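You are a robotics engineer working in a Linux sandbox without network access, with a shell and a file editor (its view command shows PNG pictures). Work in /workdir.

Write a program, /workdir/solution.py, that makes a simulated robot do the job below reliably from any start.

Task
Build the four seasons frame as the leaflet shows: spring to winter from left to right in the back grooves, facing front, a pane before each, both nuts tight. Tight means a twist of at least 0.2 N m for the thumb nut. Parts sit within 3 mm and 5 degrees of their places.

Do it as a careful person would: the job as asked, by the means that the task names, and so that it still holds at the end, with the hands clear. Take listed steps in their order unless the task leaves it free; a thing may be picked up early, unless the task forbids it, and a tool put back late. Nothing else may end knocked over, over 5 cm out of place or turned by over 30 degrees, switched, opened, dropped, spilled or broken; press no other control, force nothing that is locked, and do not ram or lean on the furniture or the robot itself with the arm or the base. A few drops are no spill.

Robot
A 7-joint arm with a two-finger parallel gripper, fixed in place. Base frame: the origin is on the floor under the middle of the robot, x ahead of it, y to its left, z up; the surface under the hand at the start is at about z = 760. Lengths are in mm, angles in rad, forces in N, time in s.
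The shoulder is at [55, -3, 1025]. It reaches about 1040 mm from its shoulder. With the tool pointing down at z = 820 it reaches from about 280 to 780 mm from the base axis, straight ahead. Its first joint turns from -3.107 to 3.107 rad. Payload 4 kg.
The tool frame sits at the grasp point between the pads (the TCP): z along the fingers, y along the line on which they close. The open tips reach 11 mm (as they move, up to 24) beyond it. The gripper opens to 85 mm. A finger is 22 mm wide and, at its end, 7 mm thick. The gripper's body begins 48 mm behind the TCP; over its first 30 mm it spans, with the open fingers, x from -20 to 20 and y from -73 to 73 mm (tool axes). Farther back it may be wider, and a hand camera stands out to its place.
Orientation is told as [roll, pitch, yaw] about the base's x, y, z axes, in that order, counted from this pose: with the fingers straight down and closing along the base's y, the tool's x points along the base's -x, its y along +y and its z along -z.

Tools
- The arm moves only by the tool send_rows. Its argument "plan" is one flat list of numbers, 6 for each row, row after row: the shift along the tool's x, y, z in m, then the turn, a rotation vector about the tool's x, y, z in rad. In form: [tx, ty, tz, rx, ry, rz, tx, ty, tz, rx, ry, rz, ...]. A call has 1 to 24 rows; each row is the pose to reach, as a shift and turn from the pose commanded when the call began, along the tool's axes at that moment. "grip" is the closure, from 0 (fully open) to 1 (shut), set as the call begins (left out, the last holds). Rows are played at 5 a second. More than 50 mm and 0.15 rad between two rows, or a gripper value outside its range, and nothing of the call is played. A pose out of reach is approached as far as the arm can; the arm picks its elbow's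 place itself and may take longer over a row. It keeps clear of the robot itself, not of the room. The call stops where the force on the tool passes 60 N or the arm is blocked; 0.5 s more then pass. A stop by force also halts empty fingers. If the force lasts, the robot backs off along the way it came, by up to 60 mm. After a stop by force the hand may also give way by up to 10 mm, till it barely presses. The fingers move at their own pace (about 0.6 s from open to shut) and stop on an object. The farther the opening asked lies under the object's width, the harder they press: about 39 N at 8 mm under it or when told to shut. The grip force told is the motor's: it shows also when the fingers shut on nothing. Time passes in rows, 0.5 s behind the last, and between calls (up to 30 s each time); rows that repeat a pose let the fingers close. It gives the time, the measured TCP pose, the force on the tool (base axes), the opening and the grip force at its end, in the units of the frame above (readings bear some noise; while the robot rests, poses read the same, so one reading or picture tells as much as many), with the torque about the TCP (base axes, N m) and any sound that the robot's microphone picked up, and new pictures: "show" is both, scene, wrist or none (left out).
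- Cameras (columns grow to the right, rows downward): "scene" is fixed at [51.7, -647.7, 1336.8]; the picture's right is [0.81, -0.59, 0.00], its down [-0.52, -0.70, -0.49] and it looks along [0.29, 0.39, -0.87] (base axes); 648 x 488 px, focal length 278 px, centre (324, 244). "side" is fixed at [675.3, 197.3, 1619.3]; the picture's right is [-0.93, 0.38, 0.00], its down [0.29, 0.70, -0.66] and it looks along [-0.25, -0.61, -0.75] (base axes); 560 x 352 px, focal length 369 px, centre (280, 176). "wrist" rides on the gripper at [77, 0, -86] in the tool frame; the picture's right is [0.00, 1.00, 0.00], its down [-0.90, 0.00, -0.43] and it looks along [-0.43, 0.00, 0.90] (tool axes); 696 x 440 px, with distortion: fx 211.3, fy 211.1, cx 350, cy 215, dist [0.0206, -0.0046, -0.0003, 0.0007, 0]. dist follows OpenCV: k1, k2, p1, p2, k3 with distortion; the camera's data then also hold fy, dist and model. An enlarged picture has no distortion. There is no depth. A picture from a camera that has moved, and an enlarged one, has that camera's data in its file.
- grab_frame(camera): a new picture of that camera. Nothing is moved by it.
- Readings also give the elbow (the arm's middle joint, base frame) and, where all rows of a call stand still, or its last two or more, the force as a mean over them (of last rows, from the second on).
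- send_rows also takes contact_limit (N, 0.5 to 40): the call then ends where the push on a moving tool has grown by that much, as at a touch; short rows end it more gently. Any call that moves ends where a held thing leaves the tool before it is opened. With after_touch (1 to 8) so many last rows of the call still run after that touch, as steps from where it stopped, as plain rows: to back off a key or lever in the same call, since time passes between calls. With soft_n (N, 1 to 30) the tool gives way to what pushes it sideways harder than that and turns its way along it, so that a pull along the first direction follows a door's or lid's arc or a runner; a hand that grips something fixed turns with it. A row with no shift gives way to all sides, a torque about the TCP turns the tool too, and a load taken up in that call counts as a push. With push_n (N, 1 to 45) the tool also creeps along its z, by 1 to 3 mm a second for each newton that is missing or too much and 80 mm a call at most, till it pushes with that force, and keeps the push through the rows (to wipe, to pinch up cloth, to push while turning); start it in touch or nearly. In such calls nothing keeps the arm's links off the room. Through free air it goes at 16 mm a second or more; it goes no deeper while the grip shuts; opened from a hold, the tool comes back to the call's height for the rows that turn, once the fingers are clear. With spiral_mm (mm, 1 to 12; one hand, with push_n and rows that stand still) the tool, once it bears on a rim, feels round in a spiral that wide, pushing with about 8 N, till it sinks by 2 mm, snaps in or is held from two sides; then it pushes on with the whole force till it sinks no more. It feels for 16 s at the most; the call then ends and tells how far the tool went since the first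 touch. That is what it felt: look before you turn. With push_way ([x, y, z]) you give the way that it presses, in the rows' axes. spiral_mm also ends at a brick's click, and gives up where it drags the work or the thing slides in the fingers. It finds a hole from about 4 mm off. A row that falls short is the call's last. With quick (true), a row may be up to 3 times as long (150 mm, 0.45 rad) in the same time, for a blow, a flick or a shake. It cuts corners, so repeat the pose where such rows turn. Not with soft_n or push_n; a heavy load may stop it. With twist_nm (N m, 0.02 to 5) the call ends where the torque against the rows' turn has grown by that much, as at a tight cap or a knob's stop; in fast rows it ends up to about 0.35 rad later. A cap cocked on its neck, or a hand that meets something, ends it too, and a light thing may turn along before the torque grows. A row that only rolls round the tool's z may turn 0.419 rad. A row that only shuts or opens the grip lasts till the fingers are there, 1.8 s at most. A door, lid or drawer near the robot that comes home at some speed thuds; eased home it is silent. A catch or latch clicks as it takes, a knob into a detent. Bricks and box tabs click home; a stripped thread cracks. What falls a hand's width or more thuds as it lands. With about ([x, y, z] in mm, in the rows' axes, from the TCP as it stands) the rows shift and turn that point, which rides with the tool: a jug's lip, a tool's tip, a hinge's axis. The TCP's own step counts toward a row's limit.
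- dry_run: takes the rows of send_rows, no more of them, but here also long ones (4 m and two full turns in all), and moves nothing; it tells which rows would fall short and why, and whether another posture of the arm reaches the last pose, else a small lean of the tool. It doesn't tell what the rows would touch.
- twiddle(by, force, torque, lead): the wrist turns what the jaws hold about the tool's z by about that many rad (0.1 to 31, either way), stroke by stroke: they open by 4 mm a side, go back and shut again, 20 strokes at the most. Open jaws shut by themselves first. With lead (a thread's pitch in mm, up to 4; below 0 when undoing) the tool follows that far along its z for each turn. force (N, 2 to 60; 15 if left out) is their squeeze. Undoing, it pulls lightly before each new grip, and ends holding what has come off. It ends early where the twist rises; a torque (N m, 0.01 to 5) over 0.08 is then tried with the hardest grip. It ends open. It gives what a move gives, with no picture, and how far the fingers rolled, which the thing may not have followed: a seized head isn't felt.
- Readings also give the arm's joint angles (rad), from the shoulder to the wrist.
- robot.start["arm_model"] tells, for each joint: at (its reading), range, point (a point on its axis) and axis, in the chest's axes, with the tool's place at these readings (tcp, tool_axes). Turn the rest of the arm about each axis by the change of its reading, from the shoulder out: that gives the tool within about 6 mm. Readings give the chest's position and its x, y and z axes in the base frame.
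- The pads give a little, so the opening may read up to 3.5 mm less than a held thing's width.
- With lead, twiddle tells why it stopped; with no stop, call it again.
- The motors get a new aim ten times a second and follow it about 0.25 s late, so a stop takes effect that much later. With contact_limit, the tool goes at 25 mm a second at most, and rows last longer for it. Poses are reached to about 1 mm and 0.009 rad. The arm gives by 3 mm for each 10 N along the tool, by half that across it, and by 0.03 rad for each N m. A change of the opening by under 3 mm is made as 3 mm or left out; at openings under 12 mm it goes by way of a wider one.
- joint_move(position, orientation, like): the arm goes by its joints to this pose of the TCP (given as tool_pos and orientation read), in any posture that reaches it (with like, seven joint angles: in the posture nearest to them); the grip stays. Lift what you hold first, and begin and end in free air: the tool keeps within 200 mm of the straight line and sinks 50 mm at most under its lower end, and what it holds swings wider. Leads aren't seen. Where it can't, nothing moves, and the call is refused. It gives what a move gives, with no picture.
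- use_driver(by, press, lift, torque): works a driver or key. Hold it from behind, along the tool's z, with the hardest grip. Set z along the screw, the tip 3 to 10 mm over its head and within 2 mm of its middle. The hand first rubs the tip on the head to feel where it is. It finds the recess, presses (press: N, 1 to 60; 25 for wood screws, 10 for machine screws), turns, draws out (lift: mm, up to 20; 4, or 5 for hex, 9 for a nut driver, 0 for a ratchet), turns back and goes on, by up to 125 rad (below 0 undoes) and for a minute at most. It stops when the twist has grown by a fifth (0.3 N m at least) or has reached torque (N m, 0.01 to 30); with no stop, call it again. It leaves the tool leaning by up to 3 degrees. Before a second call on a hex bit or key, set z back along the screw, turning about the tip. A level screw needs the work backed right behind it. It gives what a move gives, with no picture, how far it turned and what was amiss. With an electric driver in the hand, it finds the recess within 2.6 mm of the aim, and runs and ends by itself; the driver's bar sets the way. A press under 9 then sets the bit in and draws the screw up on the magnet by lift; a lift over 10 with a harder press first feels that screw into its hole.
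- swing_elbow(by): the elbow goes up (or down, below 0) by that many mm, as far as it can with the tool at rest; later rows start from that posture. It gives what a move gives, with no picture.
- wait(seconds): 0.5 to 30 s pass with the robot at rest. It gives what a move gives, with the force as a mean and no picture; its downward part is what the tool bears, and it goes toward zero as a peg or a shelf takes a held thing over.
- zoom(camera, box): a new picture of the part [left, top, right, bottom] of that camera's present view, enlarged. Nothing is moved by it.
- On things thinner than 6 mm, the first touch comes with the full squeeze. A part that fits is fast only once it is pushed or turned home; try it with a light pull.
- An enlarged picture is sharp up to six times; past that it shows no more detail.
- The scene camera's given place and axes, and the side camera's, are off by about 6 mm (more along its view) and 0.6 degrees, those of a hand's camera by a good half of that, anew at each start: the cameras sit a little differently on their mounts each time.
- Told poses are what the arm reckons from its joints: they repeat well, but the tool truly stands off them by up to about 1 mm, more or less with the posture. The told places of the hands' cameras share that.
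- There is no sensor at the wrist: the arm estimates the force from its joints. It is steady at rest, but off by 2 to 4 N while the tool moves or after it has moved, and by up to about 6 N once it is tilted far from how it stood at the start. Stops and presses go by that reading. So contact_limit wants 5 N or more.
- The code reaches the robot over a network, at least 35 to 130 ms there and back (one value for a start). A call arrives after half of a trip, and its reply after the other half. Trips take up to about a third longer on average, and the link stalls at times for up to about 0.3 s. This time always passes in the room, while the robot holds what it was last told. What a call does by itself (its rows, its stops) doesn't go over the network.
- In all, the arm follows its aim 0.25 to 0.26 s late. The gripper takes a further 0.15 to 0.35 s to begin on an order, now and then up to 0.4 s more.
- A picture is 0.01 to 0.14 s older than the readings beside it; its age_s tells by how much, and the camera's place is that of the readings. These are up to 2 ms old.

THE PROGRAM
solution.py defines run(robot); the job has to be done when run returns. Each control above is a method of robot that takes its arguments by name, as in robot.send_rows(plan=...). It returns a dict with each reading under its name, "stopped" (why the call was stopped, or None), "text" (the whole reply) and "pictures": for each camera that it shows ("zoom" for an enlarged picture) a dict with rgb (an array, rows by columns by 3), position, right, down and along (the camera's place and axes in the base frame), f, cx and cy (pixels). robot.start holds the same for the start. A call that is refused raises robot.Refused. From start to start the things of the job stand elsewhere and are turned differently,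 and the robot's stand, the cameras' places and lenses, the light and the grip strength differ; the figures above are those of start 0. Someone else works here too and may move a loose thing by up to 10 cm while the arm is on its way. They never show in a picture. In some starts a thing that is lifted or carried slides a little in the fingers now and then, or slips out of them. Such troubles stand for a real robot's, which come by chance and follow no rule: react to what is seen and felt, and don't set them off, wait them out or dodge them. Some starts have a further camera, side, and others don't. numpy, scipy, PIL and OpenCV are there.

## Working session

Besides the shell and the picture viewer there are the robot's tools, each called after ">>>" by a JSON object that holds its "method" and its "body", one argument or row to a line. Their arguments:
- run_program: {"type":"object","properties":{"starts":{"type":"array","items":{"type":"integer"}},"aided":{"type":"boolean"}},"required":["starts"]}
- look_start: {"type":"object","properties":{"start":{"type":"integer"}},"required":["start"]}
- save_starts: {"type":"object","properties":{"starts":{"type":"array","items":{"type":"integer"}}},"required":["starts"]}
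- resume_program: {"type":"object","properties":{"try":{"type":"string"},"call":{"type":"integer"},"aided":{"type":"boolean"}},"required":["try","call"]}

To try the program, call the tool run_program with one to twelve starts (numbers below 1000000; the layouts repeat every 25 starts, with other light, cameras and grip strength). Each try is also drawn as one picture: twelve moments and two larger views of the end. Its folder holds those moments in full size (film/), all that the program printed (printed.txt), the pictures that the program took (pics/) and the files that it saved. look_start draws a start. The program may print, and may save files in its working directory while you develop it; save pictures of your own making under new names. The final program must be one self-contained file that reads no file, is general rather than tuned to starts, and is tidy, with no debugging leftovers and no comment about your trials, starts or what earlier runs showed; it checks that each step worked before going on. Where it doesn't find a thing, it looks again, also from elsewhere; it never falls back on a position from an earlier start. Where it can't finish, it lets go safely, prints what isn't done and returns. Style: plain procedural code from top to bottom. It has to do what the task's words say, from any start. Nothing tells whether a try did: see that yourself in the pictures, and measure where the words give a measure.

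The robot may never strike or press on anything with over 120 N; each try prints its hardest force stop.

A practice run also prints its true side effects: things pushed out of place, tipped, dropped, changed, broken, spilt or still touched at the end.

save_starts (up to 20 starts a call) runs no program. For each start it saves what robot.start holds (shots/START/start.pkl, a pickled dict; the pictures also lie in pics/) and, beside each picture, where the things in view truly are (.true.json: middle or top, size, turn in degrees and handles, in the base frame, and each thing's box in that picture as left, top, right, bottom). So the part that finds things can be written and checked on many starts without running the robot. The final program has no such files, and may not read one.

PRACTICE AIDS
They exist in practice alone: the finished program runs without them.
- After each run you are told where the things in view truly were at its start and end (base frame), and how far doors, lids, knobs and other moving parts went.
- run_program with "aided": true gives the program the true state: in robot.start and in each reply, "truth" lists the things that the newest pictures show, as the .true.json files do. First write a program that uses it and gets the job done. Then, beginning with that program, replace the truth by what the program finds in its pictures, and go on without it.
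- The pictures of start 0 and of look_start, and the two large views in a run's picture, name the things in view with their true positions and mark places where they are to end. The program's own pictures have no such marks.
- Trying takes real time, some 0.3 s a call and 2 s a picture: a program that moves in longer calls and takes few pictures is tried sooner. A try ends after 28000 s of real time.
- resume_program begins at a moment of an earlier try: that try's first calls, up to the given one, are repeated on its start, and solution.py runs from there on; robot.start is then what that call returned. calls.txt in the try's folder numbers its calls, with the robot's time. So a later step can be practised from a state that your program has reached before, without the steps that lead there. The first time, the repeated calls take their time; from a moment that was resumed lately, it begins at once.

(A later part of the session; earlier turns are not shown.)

View /workdir/runs/033_start1009/front.png

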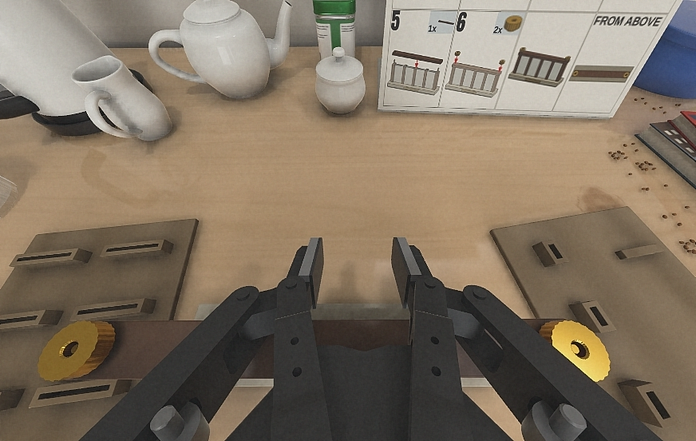

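```bash
cd /workdir && cp final_032.py solution.py && cat dev/p1_vision.py dev/p1b_search.py
```

```text
# ---------------------------------------------------------------- geometry

def rot(vector):
    return Rotation.from_rotvec(vector).as_matrix()


def rot_z(angle):
    return rot([0.0, 0.0, angle])


def pose(position=(0, 0, 0), axes=np.eye(3)):
    """A 4 x 4 pose from a position and a matrix whose columns are the axes."""
    matrix = np.eye(4)
    matrix[:3, :3] = axes
    matrix[:3, 3] = position
    return matrix


def shifted(frame, step):
    """The frame after a shift and a turn (six numbers) along its own axes."""
    return frame @ pose(step[:3], rot(step[3:]))


def apply(frame, points):
    return np.asarray(points, float) @ frame[:3, :3].T + frame[:3, 3]


def difference(start, end):
    """The shift and turn, along the axes of start, that lead to end."""
    step = inv(start) @ end
    return np.r_[step[:3, 3], Rotation.from_matrix(step[:3, :3]).as_rotvec()]


def heading(frame):
    return np.arctan2(frame[1, 0], frame[0, 0])


def lean(frame):
    return np.arccos(np.clip(frame[2, 2], -1, 1))


def turned_round(frame):
    return frame @ pose(axes=rot_z(np.pi))


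def levelled(frame, height):
    return pose((*frame[:2, 3], height), rot_z(heading(frame)))


QUARTER_TURN = pose(axes=rot_z(np.pi / 2))


# ---------------------------------------------------------------- part models
# A model holds the edges that show in pictures and the boxes that hide things.

def outline(corners):
    return [(corners[i - 1], corners[i]) for i in range(len(corners))]


def rectangle(x0, x1, y0, y1, z):
    return outline([(x0, y0, z), (x1, y0, z), (x1, y1, z), (x0, y1, z)])


def circle(x, y, z, radius, sides=16):
    angles = np.arange(sides) * 2 * np.pi / sides
    return outline([(x + radius * np.cos(a), y + radius * np.sin(a), z) for a in angles])


def uprights(xs, ys, z0, z1):
    return [((x, y, z0), (x, y, z1)) for x in xs for y in ys]


def box_edges(x0, x1, y0, y1, z0, z1):
    return (rectangle(x0, x1, y0, y1, z0) + rectangle(x0, x1, y0, y1, z1)
            + uprights((x0, x1), (y0, y1), z0, z1))


def model(edges, boxes):
    return {"edges": np.array(edges, float).reshape(-1, 2, 3),
            "boxes": [(np.eye(4), np.array(b, float).reshape(3, 2)) for b in boxes]}


def placed_boxes(part, frame):
    return [(frame @ own, np.array(limits)) for own, limits in part["boxes"]]


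def combined(*placed):
    """One model from several (model, pose) pairs."""
    return {"edges": np.concatenate([apply(f, m["edges"]) for m, f in placed]),
            "boxes": [b for m, f in placed for b in placed_boxes(m, f)]}


def ribs(core, tip, z0, z1):
    """Edges and boxes of the three ribs that form the two grooves on a post's side."""
    edges = uprights([tip], (-12, 12), z0, z1) + uprights([tip], (-6.9, -2.7, 2.7, 6.9), z0, z1 - 4)
    boxes = []
    for y0, y1, top0, top1 in ((-12, -6.9, -12, -8.4), (-2.7, 2.7, -1.2, 1.2), (6.9, 12, 8.4, 12)):
        edges += [((tip, y0, z0), (tip, y1, z0)), ((tip, top0, z1), (tip, top1, z1))]
        boxes.append((min(core, tip), max(core, tip), y0, y1, z0, z1 - 1))
    return edges, boxes


def with_grips(shape, bulk, *grips):
    """Adds what is needed to find and handle a loose part.

    bulk is its main box, and its twins are the half turns that leave that box where it is. Each grip tells an axis
    to close along, the width there, points to grip at, and how far at least the fingertips have to pass them.
    """
    limits = np.array(bulk, float).reshape(3, 2)
    middle = pose(limits.mean(1))
    twins = [middle @ np.diag([x, y, x * y, 1]) @ inv(middle) for x, y in ((1, 1), (-1, -1), (1, -1), (-1, 1))]
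    return dict(shape, bulk=limits, twins=twins, grips=grips)


def post_model():
    """Origin: the middle of the tenon's end; z up the post and y through its two grooved sides."""
    edges = rectangle(-3, 3, -8, 8, 0) + uprights((-3, 3), (-8, 8), 0, TENON)
    boxes = [(-3, 3, -8, 8, 0, TENON), (-3, 3, -12, 12, TENON, POST_LENGTH)]
    for side in (-1, 1):
        more_edges, more_boxes = ribs(3 * side, 7 * side, TENON, POST_LENGTH)
        edges += more_edges + [((-7, 12 * side, z), (7, 12 * side, z)) for z in (TENON, POST_LENGTH)]
        boxes += more_boxes
    points = [(0, 0, z) for z in (36, 58, 74, 88)]
    return with_grips(combined((model(edges, boxes), QUARTER_TURN)), (-12, 12, -7, 7, TENON, POST_LENGTH),
                      (0, 24, points, -2), (1, 14, points, -2))


def base_model():
    """Origin: the middle of the top face; x to the right and y to the back."""
    edges = rectangle(-144.9, 144.9, -BASE_HALF_WIDTH, BASE_HALF_WIDTH, 0)
    boxes = [(-145, 145, -BASE_HALF_WIDTH, BASE_HALF_WIDTH, -20, 0)]
    for x in MORTISES:
        edges += rectangle(x - 3.4, x + 3.4, -8.4, 8.4, 0)
    for side in (-1, 1):
        tip, core, back = (side * (2 * PITCH + d) for d in (-7, -3, 9))
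        more_edges, more_boxes = ribs(core, tip, 0, POST_TOP)
        edges += more_edges + uprights([back], (-12, 12), 0, POST_TOP)
        for z in (0, POST_TOP):
            edges += [((tip, y, z), (back, y, z)) for y in (-12, 12)] + [((back, -12, z), (back, 12, z))]
        stud = side * STUD_X
        boxes += more_boxes + [(min(core, back), max(core, back), -12, 12, 0, POST_TOP),
                               (stud - 3.5, stud + 3.5, -3.5, 3.5, POST_TOP, STUD_TOP)]
    return model(edges, boxes)


def plate_model():
    """A picture or a pane. Origin: the middle of its lower edge; a picture faces along -y."""
    size = (-PLATE_WIDTH / 2, PLATE_WIDTH / 2, -1.5, 1.5, 0, PLATE_HEIGHT)
    return with_grips(model(box_edges(*size), [size]), size,
                      (0, PLATE_WIDTH, [(0, 0, z) for z in (14, 28, 43, 58, 72)], 1.5),
                      (1, 3, [(x, 0, z) for x in (-14, 0, 14) for z in (14, 72)], 0))


def rail_model():
    """Origin: the middle of its underside. Its edges are rounded, and so dark that only a share of them shows."""
    size = np.array([-RAIL_LENGTH / 2, RAIL_LENGTH / 2, -RAIL_WIDTH / 2, RAIL_WIDTH / 2, 0, RAIL_HEIGHT])
    holes = [e for x in (-STUD_X, STUD_X) for z in (0, RAIL_HEIGHT) for e in circle(x, 0, z, 4.0, 12)]
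    shape = model(box_edges(*(size + (0.33, -0.33) * 3)) + holes, [size])
    points = [(x, 0, RAIL_HEIGHT / 2) for x in range(-90, 91, 30)]
    return with_grips(dict(shape, clarity=0.8), size, (1, RAIL_WIDTH, points, 3.5), (2, RAIL_HEIGHT, points, 0))


def nut_model():
    """Origin: the middle of its top face."""
    edges = [edge for z, radius, sides in ((0, 3.9, 12), (0, NUT_RADIUS + 0.1, 24), (-WHEEL_HEIGHT, NUT_RADIUS + 0.1, 24),
                                           (-NUT_HEIGHT, 7, 12), (-NUT_HEIGHT, 3.9, 12))
             for edge in circle(0, 0, z, radius, sides)]
    strip = model([], [(-0.96 * NUT_RADIUS, 0.96 * NUT_RADIUS, -3.3, 3.3, -WHEEL_HEIGHT, 0)])
    shape = combined((model(edges, []), np.eye(4)), *[(strip, pose(axes=rot_z(k * np.pi / 6))) for k in range(6)])
    return with_grips(shape, (-10, 10, -10, 10, -WHEEL_HEIGHT, 0))


def post_board_model():
    """Origin: the middle of its top face."""
    sockets = [(-63, -47, y - 13, y + 13, 0, 16) for y in (-30, 38, 106)]
    rests = [(31, 79, y - 5, y + 5, 0, 8) for y in (-90, 90)]
    return model(rectangle(-100, 100, -150, 150, 0), sockets + rests + [(-100, 100, -150, 150, -BOARD_HEIGHT, 0)])


def plate_board_model():
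    """Origin: the middle of its top face."""
    holders = [(x - 33.7, x + 33.7, y - 7, y + 7, 0, HOLDER_HEIGHT) for x in (-48, 48) for y in (-100, -34, 32, 98)]
    return model(rectangle(-100, 100, -140, 140, 0) + [e for h in holders for e in rectangle(*h[:4], HOLDER_HEIGHT)],
                 holders + [(-100, 100, -140, 140, -BOARD_HEIGHT, 0)])


BASE, POST, PLATE, RAIL, NUT = base_model(), post_model(), plate_model(), rail_model(), nut_model()
RAIL_END = model([((55, y, 9.3), (138, y, 9.3)) for y in (-14, 14)] + [((140, -13, 9.3), (140, 13, 9.3))], [])
ASSEMBLIES = {"base": BASE, "post board": post_board_model(), "plate board": plate_board_model()}


def kit_parts():
    """The loose parts in the leaflet's order, each with its place on its board and its seat in the frame."""
    def part(name, shape, board, place, seat):
        return {"name": name, "model": shape, "board": board, "place": place, "seat": seat, "state": "stored",
                "tried": [], "shoved": []}

    rows = (-100, -34, 32, 98)
    parts = [part("post", POST, "post board", pose((-55, y, 2)) @ QUARTER_TURN, pose((x, 0, -TENON)) @ QUARTER_TURN)
             for y, x in zip((-30, 38, 106), MORTISES)]
    parts += [part("picture", PLATE, "plate board", pose((48, y, 0)), None) for y in rows]
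    parts += [part("pane", PLATE, "plate board", pose((-48, y, 0)), pose((x, -GROOVE_Y, 0)))
              for y, x in zip(rows, BAYS[::-1])]
    parts.append(part("rail", RAIL, "post board", pose((55, 0, 8)) @ QUARTER_TURN, pose((0, 0, POST_TOP))))
    return parts + [part("nut", NUT, None, None, pose((x, 0, NUT_TOP))) for x in (STUD_X, -STUD_X)]


def bulk_points(shape):
    """A grid of points that fills a part's main box."""
    return np.array(list(product(*[np.linspace(low, high, 2 + int((high - low) / 10)) for low, high in shape["bulk"]])))


def hand_boxes(tool, width):
    """Boxes that hold the fingers and the gripper's body at this opening."""
    half = width / 2
    tip = fingertip(width) + 1.5
    boxes = [(-40, 40, -75, 75, -120, -52)]
    for inner, outer, depth, z0, z1 in ((0.3, 9, 12.5, tip - 41, tip), (3, 17, 12.5, tip - 41, tip - 8),
                                        (3, 30, 16, -60, tip - 30), (3, 65, 21, -60, tip - 44)):
        boxes += [(-depth, depth, half + inner, half + outer, z0, z1),
                  (-depth, depth, -half - outer, -half - inner, z0, z1)]
    return placed_boxes(model([], boxes), tool)


def hand_balls(width):
    """Balls (x, y, z, radius in the tool's frame) that fill the hand at this opening, its camera and the wrist."""
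    half, tip = width / 2, fingertip(width)
    finger = [(x, half + y, tip, 0) for x in (-11, 0, 11) for y in (0, 7)]
    finger += [(x, half + 3.6, tip - z, 3.6) for x in (-7.4, 0, 7.4) for z in (5, 12)]
    finger += [(x, half + y, tip - z, 7) for x in (-6.5, 6.5) for y, z in ((7, 21), (10, 32), (18, 42))]
    finger += [(x, y, z, 9) for x in (-6, 6) for y, z in np.linspace((half + 23, tip - 51), (60, -76), 4)]
    side = finger + [(0, half / 2 + 8, tip - 68, 20), (0, 18, -88, 25), (-39, 6, -96, 17), (-39, 6, -112, 17),
                     (58, 32, -150, 24)]
    middle = [(75, 0, -97, 22), (48, 0, -115, 16), (58, 0, -150, 24), (0, 0, -122, 43)]
    middle += [(0, 0, -z, 54) for z in range(170, 340, 40)]
    return np.r_[side, np.array(side) * (1, -1, 1, 1), middle]


def carried(frames, points):
    """Where the same points lie for each of many poses."""
    frames = np.asarray(frames)
    return points @ frames[:, :3, :3].transpose(0, 2, 1) + frames[:, None, :3, 3]


def box_gaps(points, boxes):
    """The distance from each point to the nearest box; negative inside one."""
    columns = np.ascontiguousarray(points.reshape(-1, 3).T)
    gaps = np.full(columns.shape[1], np.inf)
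    for frame, limits in boxes:
        back = pose(-limits.mean(1)) @ inv(frame)
        outside = np.abs(back[:3, :3] @ columns + back[:3, 3:]) - np.ptp(limits, axis=1)[:, None] / 2
        gaps = np.minimum(gaps, np.linalg.norm(np.maximum(outside, 0), axis=0) + np.minimum(outside.max(0), 0))
    return gaps.reshape(points.shape[:-1])


def hand_gaps(tools, width, boxes):
    """For each tool pose, the distance from each of the hand's balls to the nearest box."""
    balls = hand_balls(width)
    return box_gaps(carried(tools, balls[:, :3]), boxes) - balls[:, 3]


def fingertip(width):
    """How far the fingertips reach beyond the TCP at this opening."""
    return float(np.interp(width, (0, 15, 30, 45, 60, 72, 85), (24.3, 24.2, 23.4, 21.7, 19, 15.8, 11)))


# ---------------------------------------------------------------- fitting models to pictures

def make_view(picture, frame, boxes=()):
    """A picture ready for measuring; frame is its camera's pose (right, down, along)."""
    level = np.log(picture["rgb"].astype(np.float32) + 12)
    features = np.dstack([level.mean(2), 2 * (level[..., 0] - level[..., 1]),
                          2 * (level[..., 1] - level[..., 2])])
    return {"rgb": picture["rgb"], "features": features, "frame": frame, "f": picture["f"],
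            "centre": np.array([picture["cx"], picture["cy"]]) - 0.5, "boxes": list(boxes)}


def project(view, points):
    local = apply(inv(view["frame"]), points)
    return view["f"] * local[..., :2] / np.maximum(local[..., 2:], 1.0) + view["centre"]


def in_sight(view, points, boxes, margin=3):
    """Which points lie inside the picture with no box between them and the camera."""
    pixels = project(view, points)
    size = np.array(view["rgb"].shape[1::-1])
    seen = np.all((pixels > margin) & (pixels < size - 1 - margin), axis=-1)
    seen &= apply(inv(view["frame"]), points)[..., 2] > 20
    for frame, limits in list(boxes) + view["boxes"]:
        back = inv(frame)
        eye = apply(back, view["frame"][:3, 3])
        ray = apply(back, points) - eye + 1e-9
        near, far = (limits[:, 0] + 0.15 - eye) / ray, (limits[:, 1] - 0.15 - eye) / ray
        enter, leave = np.minimum(near, far).max(-1), np.maximum(near, far).min(-1)
        seen &= ~((enter < leave) & (enter < 1) & (leave > 0))
    return seen


def sample(image, pixels):
    """The image's values at an array of pixel positions."""
    flat = pixels.reshape(-1, 2).astype(np.float32)
    padded = np.resize(flat, (-(-len(flat) // 1024), 1024, 2))
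    values = cv2.remap(image, padded[..., 0], padded[..., 1], cv2.INTER_LINEAR,
                       borderMode=cv2.BORDER_REPLICATE)
    return values.reshape(-1, *image.shape[2:])[:len(flat)].reshape(*pixels.shape[:-1], *image.shape[2:])


def edge_pieces(view, part, frame, others, reach):
    """Cuts the visible edges into pieces and reads the picture's contrast across each."""
    edges = part["edges"]
    ends = project(view, apply(frame, edges))
    counts = np.clip(np.ceil(np.linalg.norm(ends[:, 1] - ends[:, 0], axis=1) / 22), 1, 24).astype(int)
    owner = np.repeat(np.arange(len(edges)), counts)
    middle = np.concatenate([(np.arange(n) + 0.5) / n for n in counts])
    shares = middle[:, None] + np.linspace(-0.4, 0.4, 7) / counts[owner, None]
    points = edges[owner, :1] + shares[..., None] * (edges[owner, 1:] - edges[owner, :1])
    world = apply(frame, points)
    pixels = project(view, world)
    along = pixels[:, -1] - pixels[:, 0]
    length = np.linalg.norm(along, axis=1)
    keep = in_sight(view, world[:, ::3], placed_boxes(part, frame) + list(others)).all(1) & (length > 2)
    if not keep.any():
        return None
    points, pixels, along, length = points[keep, 3], pixels[keep], along[keep], length[keep]
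    normal = np.c_[-along[:, 1], along[:, 0]] / length[:, None]
    offsets = np.arange(-reach, reach + 1)
    strips = sample(view["features"], pixels[:, :, None] + offsets[:, None] * normal[:, None, None])
    slope = gaussian_filter1d(strips.mean(1), 1.0, axis=1, order=1)
    moves = [project(view, apply(shifted(frame, step), points)) for step in np.eye(6) * 1e-3]
    jacobian = np.stack([((m - pixels[:, 3]) * normal).sum(1) * 1e3 for m in moves], axis=1)
    scale = view["f"] / apply(inv(view["frame"]) @ frame, points)[:, 2]
    return {"points": points, "pixels": pixels[:, 3], "normal": normal, "jacobian": jacobian,
            "contrast": np.linalg.norm(slope, axis=2), "scale": scale, "edge": owner[keep],
            "weight": np.clip(length / 12, 0.3, 1.0)}


def gather_pieces(views, part, frame, others, reach):
    found = [(i, edge_pieces(view, part, frame, others, reach)) for i, view in enumerate(views)]
    found = [dict(p, view=np.full(len(p["edge"]), i)) for i, p in found if p is not None]
    if not found:
        return None
    pieces = {key: np.concatenate([p[key] for p in found]) for key in found[0]}
    contrast = pieces["contrast"]
    left, right = np.roll(contrast, 1, axis=1), np.roll(contrast, -1, axis=1)
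    peak = (contrast >= left) & (contrast > right)
    peak[:, [0, -1]] = False
    excess = np.maximum(contrast - 1.5 * np.median(contrast, axis=1, keepdims=True), 0)
    pieces["strength"] = peak * excess / (excess + 0.03) * pieces["weight"][:, None]
    pieces["offset"] = (np.arange(-reach, reach + 1)
                        + peak * 0.5 * (right - left) / np.maximum(2 * contrast - left - right, 1e-6))
    return pieces


def settle(pieces, step, prior, spread, widths):
    """Pulls a pose step onto the nearest edges, within ever narrower bands (pixels)."""
    rows = np.arange(len(pieces["edge"]))
    jacobian = pieces["jacobian"]
    noise = np.maximum(0.5, 0.15 * pieces["scale"])
    for width in widths:
        band = np.maximum(width, 1.6 * noise)
        miss = pieces["offset"] - (jacobian @ step)[:, None]
        support = pieces["strength"] * np.exp(-0.5 * (miss / band[:, None]) ** 2)
        best = support.argmax(1)
        support, offset = support[rows, best], pieces["offset"][rows, best]
        weight = support / band ** 2
        information = jacobian.T @ (weight[:, None] * jacobian) + np.diag(spread ** -2.0)
        step = np.linalg.solve(information, jacobian.T @ (weight * offset) + prior / spread ** 2)
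    return step, support, offset


def fit(views, part, guess, spread, others=()):
    """The part's pose that matches the pictures best.

    spread tells how far the guess may be off along and about the part's axes.
    The result's quality is the share of the visible edges that the pictures show.
    """
    spread = np.maximum(np.array(spread, float), 1e-5)
    nothing = {"frame": guess, "quality": 0.0, "count": 0}
    pieces = gather_pieces(views, part, guess, others, 4)
    if pieces is None:
        return nothing
    travel = np.linalg.norm(pieces["jacobian"] * spread, axis=1)
    reach = int(np.clip(3 * np.percentile(travel, 90) + 6, 8, 150))
    pieces = gather_pieces(views, part, guess, others, reach)
    blur = max(1.0, np.median(travel) / 7)
    landscape = grey_dilation(pieces["strength"], structure=np.zeros((1, 2 * int(blur) + 1)))
    landscape = gaussian_filter1d(landscape, blur, axis=1)
    trials = np.random.default_rng(0).normal(size=(6000, 6)) * 1.2
    trials[0] = 0
    columns = np.clip(np.rint((trials * spread) @ pieces["jacobian"].T).astype(int) + reach, 0, 2 * reach)
    scores = landscape[np.arange(len(landscape)), columns].sum(1)
    best_score, best_step = -np.inf, None
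    for index in np.r_[0, np.argsort(-scores)[:24]]:
        step, support, _ = settle(pieces, trials[index] * spread, np.zeros(6), spread,
                                  blur * np.array([2, 1.5, 1, 0.7, 0.4, 0, 0]))
        score = support.sum() - 0.01 * len(support) * np.sum((step / spread) ** 2) / 2
        if score > best_score:
            best_score, best_step = score, step
    frame = shifted(guess, best_step)
    for _ in range(2):
        pieces = gather_pieces(views, part, frame, others, 10)
        if pieces is None:
            return nothing
        step, support, offset = settle(pieces, np.zeros(6), difference(frame, guess), spread, (2, 1.5, 1, 0))
        frame = shifted(frame, step)
    quality = support.sum() / pieces["weight"].sum() / part.get("clarity", 1)
    return {"frame": frame, "quality": quality, "count": len(support), "support": support, "pieces": pieces,
            "matches": pieces["pixels"] + offset[:, None] * pieces["normal"]}


def evidence(found):
    """How strongly the pictures speak for a fit, to compare it with others."""
    return found["quality"] ** 3 * found["count"]


# ---------------------------------------------------------------- searching pictures for a part in any pose

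def line_maps(view, lines, width):
    """For each of twelve directions, a map of how near each pixel is to a line that runs that way."""
    canvas = np.full((12, *view["rgb"].shape[:2]), 255, np.uint8)
    for start, end in lines:
        turn = np.arctan2(*(end - start)[::-1]) * 12 / np.pi
        for index in range(int(np.ceil(turn - 0.8)), int(np.floor(turn + 0.8)) + 1):
            cv2.line(canvas[index % 12], *(tuple(np.rint(p).astype(int).tolist()) for p in (start, end)), 0)
    maps = np.exp(-0.5 * (np.array([cv2.distanceTransform(c, cv2.DIST_L2, 3) for c in canvas]).clip(0, 50) / width) ** 2)
    maps[:, [0, -1]] = maps[:, :, [0, -1]] = 0
    return maps


def on_lines(maps, lines):
    """The share of each line, given by its end pixels, that the maps show."""
    along = lines[..., 1, :] - lines[..., 0, :]
    index = np.rint(np.arctan2(along[..., 1], along[..., 0]) * 12 / np.pi).astype(int) % 12
    pixels = lines[..., :1, :] + np.linspace(0.06, 0.94, 8)[:, None] * along[..., None, :]
    pixels = np.clip(np.rint(pixels).astype(int), 0, np.array(maps.shape[:0:-1]) - 1)
    return maps[index[..., None], pixels[..., 1], pixels[..., 0]].mean(-1)


def strange_lines(view, boxes):
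    """The straight edges in a view that none of the known boxes accounts for."""
    lines = []
    for channel, gain in zip(view["features"].transpose(2, 0, 1), (110, 250, 250)):
        grey = np.clip(128 + gain * (channel - np.median(channel)), 0, 255).astype(np.uint8)
        found = cv2.createLineSegmentDetector().detect(grey)[0]
        lines += [] if found is None else list(found.reshape(-1, 2, 2))
    lines = np.array([line for line in lines if np.linalg.norm(line[1] - line[0]) > 10]).reshape(-1, 2, 2)
    edges = np.concatenate([apply(frame, box_edges(*limits.ravel())) for frame, limits in boxes])
    steps = np.linspace(edges[:, 0], edges[:, 1], 7, axis=1)
    pieces = np.stack([steps[:, :-1], steps[:, 1:]], axis=2).reshape(-1, 2, 3)
    known = project(view, pieces[in_sight(view, pieces.mean(1), boxes, -100)])
    return lines[on_lines(line_maps(view, known, 2.0), lines) < 0.7]


def sight_rays(view, pixels):
    return np.concatenate([(pixels - view["centre"]) / view["f"], np.ones_like(pixels[..., :1])], -1) @ view["frame"][:3, :3].T


def lines_in_space(views, lines, maps):
    """The clearest straight edges above the table that several views agree on."""
    found = []
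    for first, second in permutations(range(len(views)), 2):
        eye, other_eye = views[first]["frame"][:3, 3], views[second]["frame"][:3, 3]
        rays = sight_rays(views[first], lines[first])
        normals = np.cross(*sight_rays(views[second], lines[second]).transpose(1, 0, 2))
        depth = (normals @ (other_eye - eye)) / (rays @ normals.T + 1e-12)
        ends = (eye + depth[..., None] * rays[:, :, None]).transpose(0, 2, 1, 3).reshape(-1, 2, 3)
        length = np.linalg.norm(ends[:, 1] - ends[:, 0], axis=1)
        found.append(ends[(np.abs(ends[..., 2] - TABLE_Z - 105).max(1) < 113) & (length > 22) & (length < RAIL_LENGTH)])
    ends = np.concatenate(found)
    shown = np.mean([on_lines(m, project(v, ends)) for v, m in zip(views, maps)], axis=0)
    ends = ends[np.argsort(-shown ** 3 * np.minimum(np.linalg.norm(ends[:, 1] - ends[:, 0], axis=1), 80))[:1500]]
    chosen = []
    for line in ends:
        if len(chosen) < 50 and not any(min(np.abs(line - c).max(), np.abs(line[::-1] - c).max()) < 5 for c in chosen):
            chosen.append(line)
    return chosen


def boxes_along(line, half):
    """Poses of a box with these half sizes that have one of its long edges on the line."""
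    length = np.linalg.norm(line[1] - line[0])
    way = (line[1] - line[0]) / length
    first = Rotation.align_vectors([way], [(0, 0, 1)])[0].as_matrix()
    turns = first @ rot(np.outer(np.radians(np.arange(0, 360, 5)), (0, 0, 1)))
    frames = []
    for axis in np.flatnonzero((half > 20) & (2 * half > length - 6)):
        order = np.roll([0, 1, 2], 2 - axis)
        spare = max(half[axis] - length / 2, 0) + 2
        for slide, side in product(np.linspace(-spare, spare, 2 + int(spare / 2)), (-1, 1)):
            batch = np.tile(np.eye(4), (len(turns), 1, 1))
            batch[:, :3, order] = turns
            batch[:, :3, 3] = line.mean(0) + turns @ (half[order[0]], side * half[order[1]], slide)
            frames.append(batch)
    return np.concatenate(frames) if frames else np.zeros((0, 4, 4))


def search_views(views, part, boxes, width):
    """Likely poses of a part that may lie or lean anywhere among the known boxes, the likeliest first.

    width tells by how many pixels its edges may miss the lines in the pictures.
    """
    lines = [strange_lines(view, boxes) for view in views]
    maps = [line_maps(view, found, width) for view, found in zip(views, lines)]
    limits = part["bulk"]
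    half = np.ptp(limits, axis=1) / 2
    edges = np.array(box_edges(*np.outer(half, (-1, 1)).ravel()))
    weights = np.linalg.norm(edges[:, 1] - edges[:, 0], axis=1).clip(0, 80)
    edges, weights = edges[weights > 9], weights[weights > 9]
    grid = bulk_points(part) - limits.mean(1)
    guesses = []
    for line in lines_in_space(views, lines, maps):
        frames = boxes_along(line, half)
        ends = carried(frames, edges.reshape(-1, 3)).reshape(len(frames), len(edges), 2, 3)
        score = sum(on_lines(m, project(v, ends)) @ weights for v, m in zip(views, maps)) / weights.sum() / len(views)
        best = np.argsort(-score)[:12]
        gaps = box_gaps(carried(frames[best], grid), boxes).min(1)
        guesses += list(zip(score[best] - 0.03 * np.maximum(np.abs(gaps) - 3, 0), frames[best]))
    chosen = []
    for score, frame in sorted(guesses, key=lambda g: -g[0]):
        points = apply(frame, edges[:, 0])
        if len(chosen) < 14 and score > 0.3 and all(cdist(points, other).min(1).max() > 7 for _, other in chosen):
            chosen.append((frame @ pose(-limits.mean(1)), points))
    return [frame for frame, _ in chosen]
```

```bash
cd /workdir && cat dev/p3_find.py
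```

```text
# ---------------------------------------------------------------- finding the things

def top_view(view, height, cell, half_size):
    """The view's features redrawn on a level plane below its camera, and that map's corner."""
    corner = view["frame"][:2, 3] - half_size
    steps = np.arange(0, 2 * half_size, cell)
    points = np.stack(np.broadcast_arrays(corner[0] + steps, corner[1] + steps[:, None], height), axis=-1)
    seen = in_sight(view, points, [])
    return sample(view["features"], project(view, points)), seen, corner


def rectangles(view, height, length, width, tint, cell=3.0, half_size=660.0, count=4):
    """The likeliest poses of a level rectangle of this size, judged by the contrast along its sides.

    tint weighs brightness, redness and yellowness so that the rectangle stands out from its ground.
    """
    chart, seen, corner = top_view(view, height, cell, half_size)
    seen = cv2.erode(seen.astype(np.uint8), np.ones((7, 7), np.uint8))
    chart = cv2.GaussianBlur(chart @ np.array(tint, np.float32), (0, 0), 1.2)
    slope_y, slope_x = (np.gradient(chart, axis=a) * seen for a in (0, 1))
    size = len(chart)
    spans = (int(round(length / cell / 2)), int(round(width / cell / 2)))
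    candidates = []
    for angle in np.radians(np.arange(0, 180, 2)):
        warp = cv2.getRotationMatrix2D((size / 2, size / 2), np.degrees(angle), 1)
        cos, sin = float(np.cos(angle)), float(np.sin(angle))
        score = 0
        for axis, slope in enumerate((cos * slope_x + sin * slope_y, cos * slope_y - sin * slope_x)):
            window = (1, spans[1]) if axis == 0 else (spans[0], 1)
            side = cv2.blur(cv2.warpAffine(slope / (np.abs(slope) + 0.04), warp, (size, size)), window)
            for sign in (-1, 1):
                for along in (-spans[1 - axis] // 2, spans[1 - axis] // 2):
                    score = score + sign * np.roll(side, (sign * spans[axis], along), (1 - axis, axis))
        peaks = (score == cv2.dilate(score, np.ones((15, 15), np.uint8))) & (score > max(2.0, 0.7 * score.max()))
        for row, column in np.argwhere(peaks):
            spot = corner + cell * cv2.invertAffineTransform(warp) @ (column, row, 1)
            candidates.append((score[row, column], pose((*spot, height), rot_z(angle))))
    chosen = []
    for _, frame in sorted(candidates, key=lambda c: -c[0]):
        if len(chosen) < count and all(np.linalg.norm(frame[:2, 3] - f[:2, 3]) > width / 2 for f in chosen):
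            chosen.append(frame)
    return chosen


def assembly(job, name, without=None):
    """The model of the base or of a board with the parts that are on it now."""
    parts = [p for p in job["parts"] if p is not without]
    if name == "base":
        return combined((BASE, np.eye(4)), *[(p["model"], p["seat"]) for p in parts if p["state"] == "built"])
    return combined((ASSEMBLIES[name], np.eye(4)),
                    *[(p["model"], p["place"]) for p in parts if p["board"] == name and p["state"] == "stored"])


def known_boxes(job, without=None):
    """The boxes of the table, and of the base and the boards with all that is on them."""
    table = (job["base"], np.array([(-700, 700), (-175, 600), (-BASE_HEIGHT - 40, -BASE_HEIGHT)]))
    return [table] + [box for name in ASSEMBLIES for box in placed_boxes(assembly(job, name, without), job[name])]


def survey_pose(direction, radius=450.0, height=420.0):
    """A high pose from which the hand's camera looks straight down."""
    return tool_pose((radius * np.cos(direction), radius * np.sin(direction), TABLE_Z + height), direction, 0.44)


def find_assembly(job, name, view):
    """The pose of the base or of a board in a survey view, or None."""
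    shape = assembly(job, name)
    height = TABLE_Z + (BASE_HEIGHT if name == "base" else BOARD_HEIGHT)
    length, width = 2 * shape["edges"][:4, 0, :2].max(0)
    best = {"quality": 0.0}
    guesses = rectangles(view, height, length, width, (0, -0.5, -0.5) if name == "base" else (-1, 0, 0))
    for guess in ([job[name]] if name in job else []) + guesses:
        close = look(job, corners(shape, guess))
        for frame in (guess, turned_round(guess)):
            found = fit([close], shape, frame, (6, 6, 3, 0.004, 0.004, 0.025))
            if found["count"] > 30 and found["quality"] > best["quality"]:
                best = found
        if best["quality"] > (0.33 if name in job else 0.4):
            return levelled(best["frame"], height)
    return None


def survey(job):
    """Finds the base and the boards that are missing, from above and if need be from several places."""
    missing = job["missing"]
    for direction, radius in ((-0.75, 450), (-0.35, 480), (-1.15, 480), (-0.75, 350), (0.05, 450), (-1.5, 450)):
        travel(job, survey_pose(direction, radius), grip=0.0)
        view = look(job)
        for name in list(missing):
            frame = find_assembly(job, name, view)
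            if frame is not None:
                reversed_ = name in job and frame[:2, 0] @ job[name][:2, 0] < 0
                job[name] = turned_round(frame) if reversed_ else frame
                missing.remove(name)
        if not missing:
            return
    raise Setback("the %s was not found" % " and the ".join(missing))


def sight_assembly(job, name, views, spread, others=()):
    """Measures the base or a board anew in some views. Tells whether it is still about where it was."""
    found = fit(views, assembly(job, name), job[name], spread, others)
    if found["quality"] > 0.3 and found["quality"] * found["count"] > 6:
        job[name] = levelled(found["frame"], job[name][2, 3])
        return True
    return False


def gone(job, name):
    """Notes that the base or a board has to be sought anew, and gives the setback to raise."""
    job["missing"] = [name]
    return Setback("the %s is not where it was" % name)


def calibrate(job):
    """Views the base from several sides, and works out its pose and how the hand's camera truly sits."""
    base = job["base"]
    sightings = []
    for spot, turn, pitch in (((0, 0, 230), 1.57, 0.0), ((0, 0, 175), 3.0, 0.0), ((0, -60, 190), 1.57, -0.35),
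                              ((-70, 0, 160), 0.0, 0.0), ((40, 0, 175), -0.9, 0.0), ((-30, 0, 260), 0.0, 0.3),
                              ((60, 0, 170), 0.0, -0.3)):
        azimuth = heading(job["base"]) + turn
        glide(job, [tool_pose(apply(base, spot), azimuth, pitch)])
        view = look(job, corners(BASE, base))
        found = fit([view], BASE, base, (5, 5, 3, 0.008, 0.008, 0.015))
        if found["quality"] > 0.35:
            sightings.append((view, found))
    if len(sightings) < 5:
        raise Setback("the base was not seen well enough")

    def misses(x):
        parts = [x / (3, 3, 3, 0.006, 0.006, 0.006, 10, 10, 0.5, 0.001, 0.001, 0.1)]
        for view, found in sightings:
            pieces = found["pieces"]
            seen = project(dict(view, frame=shifted(view["frame"], x[:6])), apply(shifted(base, x[6:]), pieces["points"]))
            miss = ((seen - found["matches"]) * pieces["normal"]).sum(1) / pieces["scale"]
            parts.append(miss * np.sqrt(found["support"]) / 0.5)
        return np.concatenate(parts)

    x = least_squares(misses, np.zeros(12), loss="soft_l1", x_scale="jac").x
    job["correction"] = shifted(job["correction"], x[:6])
    job["base"] = levelled(shifted(base, x[6:]), base[2, 3])


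def patch_colour(view, frame, xs, zs):
    """The median colour of a patch on a picture's face."""
    grid = np.stack(np.broadcast_arrays(np.array(xs, float), -1.5, np.array(zs, float)[:, None]), axis=-1)
    return np.median(sample(view["rgb"], project(view, apply(frame, grid))).reshape(-1, 3), axis=0) + 1.0


def face_print(view, frame, boxes):
    """The colours on a grid over a picture's face, and which of them the view shows."""
    points = apply(frame, [(x, -1.6, z) for x in range(-26, 27, 2) for z in range(24, 85, 2)])
    seen = in_sight(view, points, list(boxes) + placed_boxes(PLATE, frame))
    return sample(view["features"], project(view, points)), seen


def likeness(part, views, frame, boxes):
    """How well, up to 1, the views show a picture's face with the picture in this pose."""
    best = 0.0
    for view in views:
        colours, seen = face_print(view, frame, boxes)
        if seen.mean() > 0.4:
            first, second = (c[seen] - c[seen].mean(0) for c in (colours, part["print"]))
            best = max(best, np.sum(first * second) / (np.linalg.norm(first) * np.linalg.norm(second) + 1e-6))
    return best


def read_seasons(job):
    """Looks at the pictures from their front, names each by the colour of its tree and gives it its seat."""
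    pictures = [p for p in job["parts"] if p["name"] == "picture"]
    shape = assembly(job, "plate board")
    for board in (job["plate board"], turned_round(job["plate board"])):
        travel(job, camera_pose(job, apply(board, (48, -170, 330)), heading(job["base"])))
        board = fit([look(job, corners(shape, board))], shape, board, (6, 6, 3, 0.002, 0.002, 0.012))["frame"]
        frames = [board @ p["place"] for p in pictures]
        view = look(job, np.concatenate([corners(PLATE, f) for f in frames]))
        trees = np.log([patch_colour(view, f, range(-13, 14), range(48, 71))
                        / patch_colour(view, f, (-26, -25, -24, 24, 25, 26), range(45, 81)) for f in frames])
        gaps = trees[:, None] - np.log(list(SEASONS.values()))
        gaps = np.linalg.norm(gaps - 0.7 * gaps.mean(2, keepdims=True), axis=2)
        rows, columns = linear_sum_assignment(gaps)
        debug('season gaps', gaps.round(2).tolist())
        if gaps[rows, columns].mean() < 0.3:
            job["plate board"] = levelled(board, job["plate board"][2, 3])
            for picture, frame, column in zip(pictures, frames, columns):
                picture.update(season=list(SEASONS)[column], seat=pose((BAYS[column], GROOVE_Y, 0)))
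                picture["print"] = face_print(view, frame, [])[0]
            return
    raise Setback("the pictures could not be told apart")


def sight_stored(job, part):
    """Looks at a part on its board from close by and tells its pose."""
    name = part["board"]
    frame = facing_out(job[name] @ part["place"]) if part["name"] == "rail" else job[name] @ part["place"]
    eye = np.r_[apply(frame, (50, -45, 0))[:2], TABLE_Z + 270]
    travel(job, camera_pose(job, eye, heading(frame)), grip=closure(50))
    view = look(job, corners(part["model"], frame), 30)
    place = inv(job[name]) @ frame
    if not sight_assembly(job, name, [view], (4, 4, 2, 0.002, 0.002, 0.012)):
        raise gone(job, name)
    part.update({"state": "loose", "last seen": job[name] @ place})
    found = fit([view], part["model"], part["last seen"], (0.7, 0.5, 0.4, 0.015, 0.004, 0.01), known_boxes(job))
    return found["frame"] if found["quality"] > 0.3 else find_loose(job, part)


def facing_out(frame):
    """The pose, turned round if need be, so that its x axis leads away from the robot."""
    return frame if frame[:2, 0] @ frame[:2, 3] > 0 else turned_round(frame)


def post_end_for_end(views, frame, boxes):
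    """A post's pose with its tenon at the right end. Only its short edges tell the ends apart."""
    short = dict(POST, edges=POST["edges"][np.linalg.norm(POST["edges"][:, 1] - POST["edges"][:, 0], axis=1) < 50])
    fits = [fit(views, short, frame @ twin @ pose((0, 0, shift)), (0.3, 0.3, 3, 0.003, 0.003, 0.01), boxes)
            for twin in POST["twins"][::2] for shift in (-TENON, 0, TENON)]
    debug('ends', [(round(f["quality"], 2), f["count"]) for f in fits])
    return max(fits, key=lambda f: evidence(f) * (corners(POST, f["frame"])[:, 2].min() > TABLE_Z - 4))["frame"]


def twin_of(part, views, frame, boxes):
    """Among the poses that look alike in outline, the one that a part most likely has."""
    frames = [frame @ twin for twin in part["model"]["twins"]]
    if part["name"] == "post":
        return post_end_for_end(views, frame, boxes)
    if part["name"] != "picture":
        return max(frames, key=lambda f: f[2, 2])
    scores = [likeness(part, views, f, boxes) for f in frames]
    debug('likeness', np.round(scores, 2))
    if max(scores) > 0.5:
        return frames[np.argmax(scores)]
    eye = np.mean([view["frame"][:3, 3] for view in views], axis=0)
    hidden = [f for f in frames if apply(inv(f), eye)[1] > -70]
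    last = part["last seen"]
    return min(hidden, key=lambda f: np.linalg.norm((f - last)[:2, 3]) + f[2, 3] - 20 * f[:3, 1] @ last[:3, 1])


def resting(shape, frame, boxes):
    """The nearest pose in which a part touches the table, base or board close under it without sinking in."""
    slabs = [box for box in boxes if np.ptp(box[1], axis=1)[:2].min() > 60]
    spread = np.array([1, 1, 1, 0.03, 0.03, 0.03])
    points, middle = bulk_points(shape), pose(shape["bulk"].mean(1))
    up = frame[2, :3]
    slant = np.cross(np.round(up), up)
    if np.linalg.norm(slant) < 0.05 and np.abs(up).max() > 0.99:
        frame = frame @ middle @ pose(axes=rot(slant)) @ inv(middle)

    def misses(step):
        gaps = box_gaps(apply(shifted(frame, step * spread), points), slabs)
        return np.r_[step, 3 * np.minimum(gaps, 0), 3 * np.clip(gaps.min(), 0, 4)]

    return shifted(frame, least_squares(misses, np.zeros(6), max_nfev=30).x * spread)


def is_vacant(job, part, frame):
    """Whether a part can have this pose: it does not run through known things, nor is it where one of its like is."""
    shape = part["model"]
    middle, ends = shape["bulk"].mean(1), list(product(*shape["bulk"]))

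    def distance(other, axes):
        return cdist(apply(frame, ends)[:, :axes], apply(other, ends)[:, :axes]).min(1).max()

    if all(distance(slot, 2) > 2.5 for slot in empty_slots(job, part)):
        for other in job["parts"]:
            if other["model"] is shape and other["state"] != "loose":
                known = job["base"] @ other["seat"] if other["state"] == "built" else job[other["board"]] @ other["place"]
                if distance(known, 3) < 14:
                    return False
    inside = apply(frame, middle + 0.3 * (bulk_points(shape) - middle))
    return np.mean(box_gaps(inside, known_boxes(job)[1:]) < 0) < 0.3


def credit(job, shape, found):
    """The evidence for a loose part's fit, which dwindles as the part would sink into the table or the frame."""
    solids = known_boxes(job)[:1] + placed_boxes(assembly(job, "base"), job["base"])
    gap = box_gaps(apply(found["frame"], bulk_points(shape)), solids).min()
    return evidence(found) * np.exp(min(gap + 3, 0) / 1.5)


def empty_slots(job, part):
    """The poses that a part would have in each empty mortise, groove or holder that it fits."""
    alike = [p for p in job["parts"] if p["model"] is part["model"]]
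    return ([job["base"] @ p["seat"] for p in alike if p["state"] != "built"]
            + [job[p["board"]] @ p["place"] for p in alike if p["state"] != "stored"])


def match_loose(job, part, views, guesses):
    """The pose of a loose part that some close views show, or None."""
    shape, boxes = part["model"], known_boxes(job)
    sizes = np.ptp(shape["bulk"], axis=1)
    spread = np.r_[np.maximum(3, sizes / 45), np.where(sizes == sizes.max(), 0.08, 3 / sizes.max())]
    twins = shape["twins"][::2] if part["name"] == "post" else shape["twins"][:1]

    def merit(found):
        return credit(job, shape, found) * is_vacant(job, part, found["frame"])

    def matches(frames):
        return [fit(views, shape, frame @ twin, share * spread, boxes)
                for frame, twin, share in product(frames, twins, (1, 0.25))]

    best = max(matches(guesses), key=merit)
    if best["quality"] < 0.5:
        best = max([best] + matches(search_views(views, shape, boxes, 3.5)), key=merit)
    best = max(best, fit(views, shape, best["frame"], spread / 3, boxes), key=merit)
    debug('best', round(best["quality"], 2), best["count"], round(merit(best), 1))
    if best["quality"] < 0.41 or merit(best) < 8:
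        return None
    return resting(shape, twin_of(part, views, best["frame"], boxes), boxes)


def sight_loose(job, part, guesses):
    """Looks closely where a loose part is thought to be and tells its pose, or None if it isn't there."""
    zone = np.concatenate([corners(part["model"], guesses[0] @ twin) for twin in part["model"]["twins"]])
    height = max(290, zone[:, 2].max() - TABLE_Z + 170)
    views = look_around(job, zone, ((-60, -70, 0.2), (-60, 70, 0.2), (60, 0, 0.2)), height)
    return match_loose(job, part, views, guesses)


def search_around(job, part, spot, eyes):
    """Looks for a loose part round a spot, first widely and then closely where it seems to be. Tells its pose or None."""
    shape = part["model"]
    zone = np.r_[spot[:2], TABLE_Z + 20] + [(x, y, 0) for x in (-130, 130) for y in (-130, 130)]
    views = look_around(job, zone, eyes, 350)
    for name in ASSEMBLIES:
        sight_assembly(job, name, views, (4, 4, 1, 0.002, 0.002, 0.012))
    boxes = known_boxes(job)
    guesses = [g for g in search_views(views, shape, boxes, 1.8) + empty_slots(job, part) if is_vacant(job, part, g)]
    fits = [fit(views, shape, guess, (1, 1, 1, 0.015, 0.015, 0.015), boxes) for guess in guesses]
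    fits.sort(key=lambda found: -credit(job, shape, found))
    debug('ranked', [(f["frame"][:3, 3].round().tolist(), round(float(f["quality"]), 2), f["count"]) for f in fits[:5]])
    guesses = [found["frame"] for found in fits if found["quality"] > 0.25]
    for _ in range(2):
        if not guesses:
            break
        middles = carried(guesses, shape["bulk"].mean(1)[None])[:, 0]
        near = np.linalg.norm(middles - middles[0], axis=1) < 40
        frame = sight_loose(job, part, np.array(guesses)[near][:4])
        if frame is not None:
            return frame
        guesses = list(np.array(guesses)[~near])
    return None


def find_loose(job, part):
    """The pose of a part that is out of its place: it is sought where it was last, then all over the work."""
    frame = sight_loose(job, part, [part["last seen"]]) if part.pop("set down", False) else None
    near = [part["last seen"][:3, 3], job["base"][:3, 3]]
    far = [apply(job["base"], (x, y, 0)) for x, y in ((-270, -40), (270, -40), (0, 130), (-270, 130), (270, 130))]
    searches = list(product(near, (FRONT_EYES, REAR_EYES))) + list(product(far, [FRONT_EYES]))
    while frame is None:
        if not searches:
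            raise Setback("a %s was not found" % part["name"])
        frame = search_around(job, part, *searches.pop(0))
    part["last seen"] = frame
    debug('found', part['name'], truth_in(job, part, frame))
    return frame


def brass_spots(view, height, cell=1.5, half_size=390.0):
    """Places of nut-sized spots that are yellower or shine brighter than all round them, the clearest first."""
    chart, seen, corner = top_view(view, height, cell, half_size)
    shifts = [(round(22 / cell * np.sin(a)), round(22 / cell * np.cos(a))) for a in np.arange(12) * np.pi / 6]
    score = 0
    for tint in ((0, 0.3, 1), (0.5, 0, -0.5)):
        level = cv2.GaussianBlur(chart @ np.array(tint, np.float32), (0, 0), 4.5 / cell)
        ring = np.sort([np.roll(level, shift, (0, 1)) for shift in shifts], axis=0)[-3]
        score = np.maximum(score, cv2.GaussianBlur(level - ring, (0, 0), 3 / cell) * seen)
    peaks = np.argwhere((score == cv2.dilate(score, np.ones((21, 21), np.uint8))) & (score > 0.12))
    peaks = sorted(peaks, key=lambda p: -score[tuple(p)])[:6]
    debug('spots', [((corner + cell * p[::-1]).round().tolist(), round(float(score[tuple(p)]), 2)) for p in peaks])
    return [np.r_[corner + cell * p[::-1], height] for p in peaks]


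def match_nut(job, views, centre):
    """The pose of a nut with its middle near centre, or None. It may lean, and lie either way up.

    Its outline alone hardly tells which way up it is, so a pose also has to rest on what is under it.
    """
    boxes = known_boxes(job)

    def match(guess, slack, give):
        found = fit(views, NUT, guess, (slack, slack, slack, give, give, 0))
        found = fit(views, NUT, found["frame"], (1, 1, 1, give / 2, give / 2, 0))
        gap = box_gaps(corners(NUT, found["frame"]), boxes).min()
        score = found["quality"] + 0.1 * (give < 0.1) - 0.1 * np.clip(abs(gap) - 1, 0, 3) * (len(views) > 1)
        return score * (found["count"] > 24), found["frame"]

    def best_of(turns, give):
        guesses = [pose(centre, rot(turn)) @ pose((0, 0, NUT_HEIGHT / 2)) for turn in turns]
        frame = max((match(guess, 3, give) for guess in guesses), key=lambda m: m[0])[1]
        return [match(frame @ twin, 1, give) for twin in NUT["twins"][::2]]

    matches = best_of([(0, 0, 0), (np.pi, 0, 0)], 0.005)
    if max(score for score, _ in matches) < 0.62:
        leaning = best_of([tilt * rot_z(k * np.pi / 4)[0] for tilt in (0.3, 0.9, 1.5) for k in range(8)], 0.2)
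        matches += [(score, frame) for score, frame in leaning if abs(frame[2, 2]) < 0.99]
    debug('matches', [(round(float(q), 2), round(np.degrees(lean(f)))) for q, f in matches])
    return max(matches + [(0.4, None)], key=lambda m: m[0])[1]


def nut_middle(frame):
    return apply(frame, (0, 0, -NUT_HEIGHT / 2))


def around(point, radius):
    return point + radius * np.r_[np.eye(3), -np.eye(3)]


def sight_nut(job, centre):
    """Looks at a nut from two sides and tells its pose, or None if there is none."""
    height = max(265, centre[2] - TABLE_Z + 170)
    return match_nut(job, look_around(job, around(centre, 22), ((35, -60, 0), (35, 60, 0)), height), centre)


def nut_spots(job, view):
    """Where the middles of loose nuts may be: on the table, a board, the base or the rail."""
    boxes, eye = known_boxes(job), view["frame"][:3, 3]
    studs = apply(job["base"], [(x, 0, 0) for x in (-STUD_X, STUD_X)])
    spots = []
    for spot in brass_spots(view, TABLE_Z + 13):
        for height in (NUT_TOP + BASE_HEIGHT - 3, BASE_HEIGHT + 9, 13):
            centre = eye + (spot - eye) * (eye[2] - TABLE_Z - height) / (eye[2] - spot[2])
            if box_gaps(centre - (0, 0, 13), boxes) < 1 and in_sight(view, centre, boxes):
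                if cdist([centre[:2]], studs[:, :2]).min() > 12:
                    spots.append(centre)
                break
    return spots


def find_nut(job):
    """The pose of a loose nut, and the places of other spots that may be nuts."""
    eyes = [apply(job["post board"], spot) for spot in ((-20, -60, 330), (-80, -20, 400), (-20, 60, 400))]
    eyes += [apply(job["base"], (x, y, 380)) for x, y in ((80, -90), (80, 90), (-150, -90), (-150, 90), (420, -60))]
    for eye in eyes:
        travel(job, camera_pose(job, eye, np.arctan2(eye[1], eye[0]), 0.3), grip=0.0)
        spots = nut_spots(job, look(job))
        for centre in spots:
            frame = match_nut(job, [look(job, around(centre, 25))], centre)
            if frame is not None:
                frame = sight_nut(job, nut_middle(frame))
                if frame is not None:
                    return frame, [s for s in spots if s is not centre]
                break
    raise Setback("a thumb nut was not found")
```

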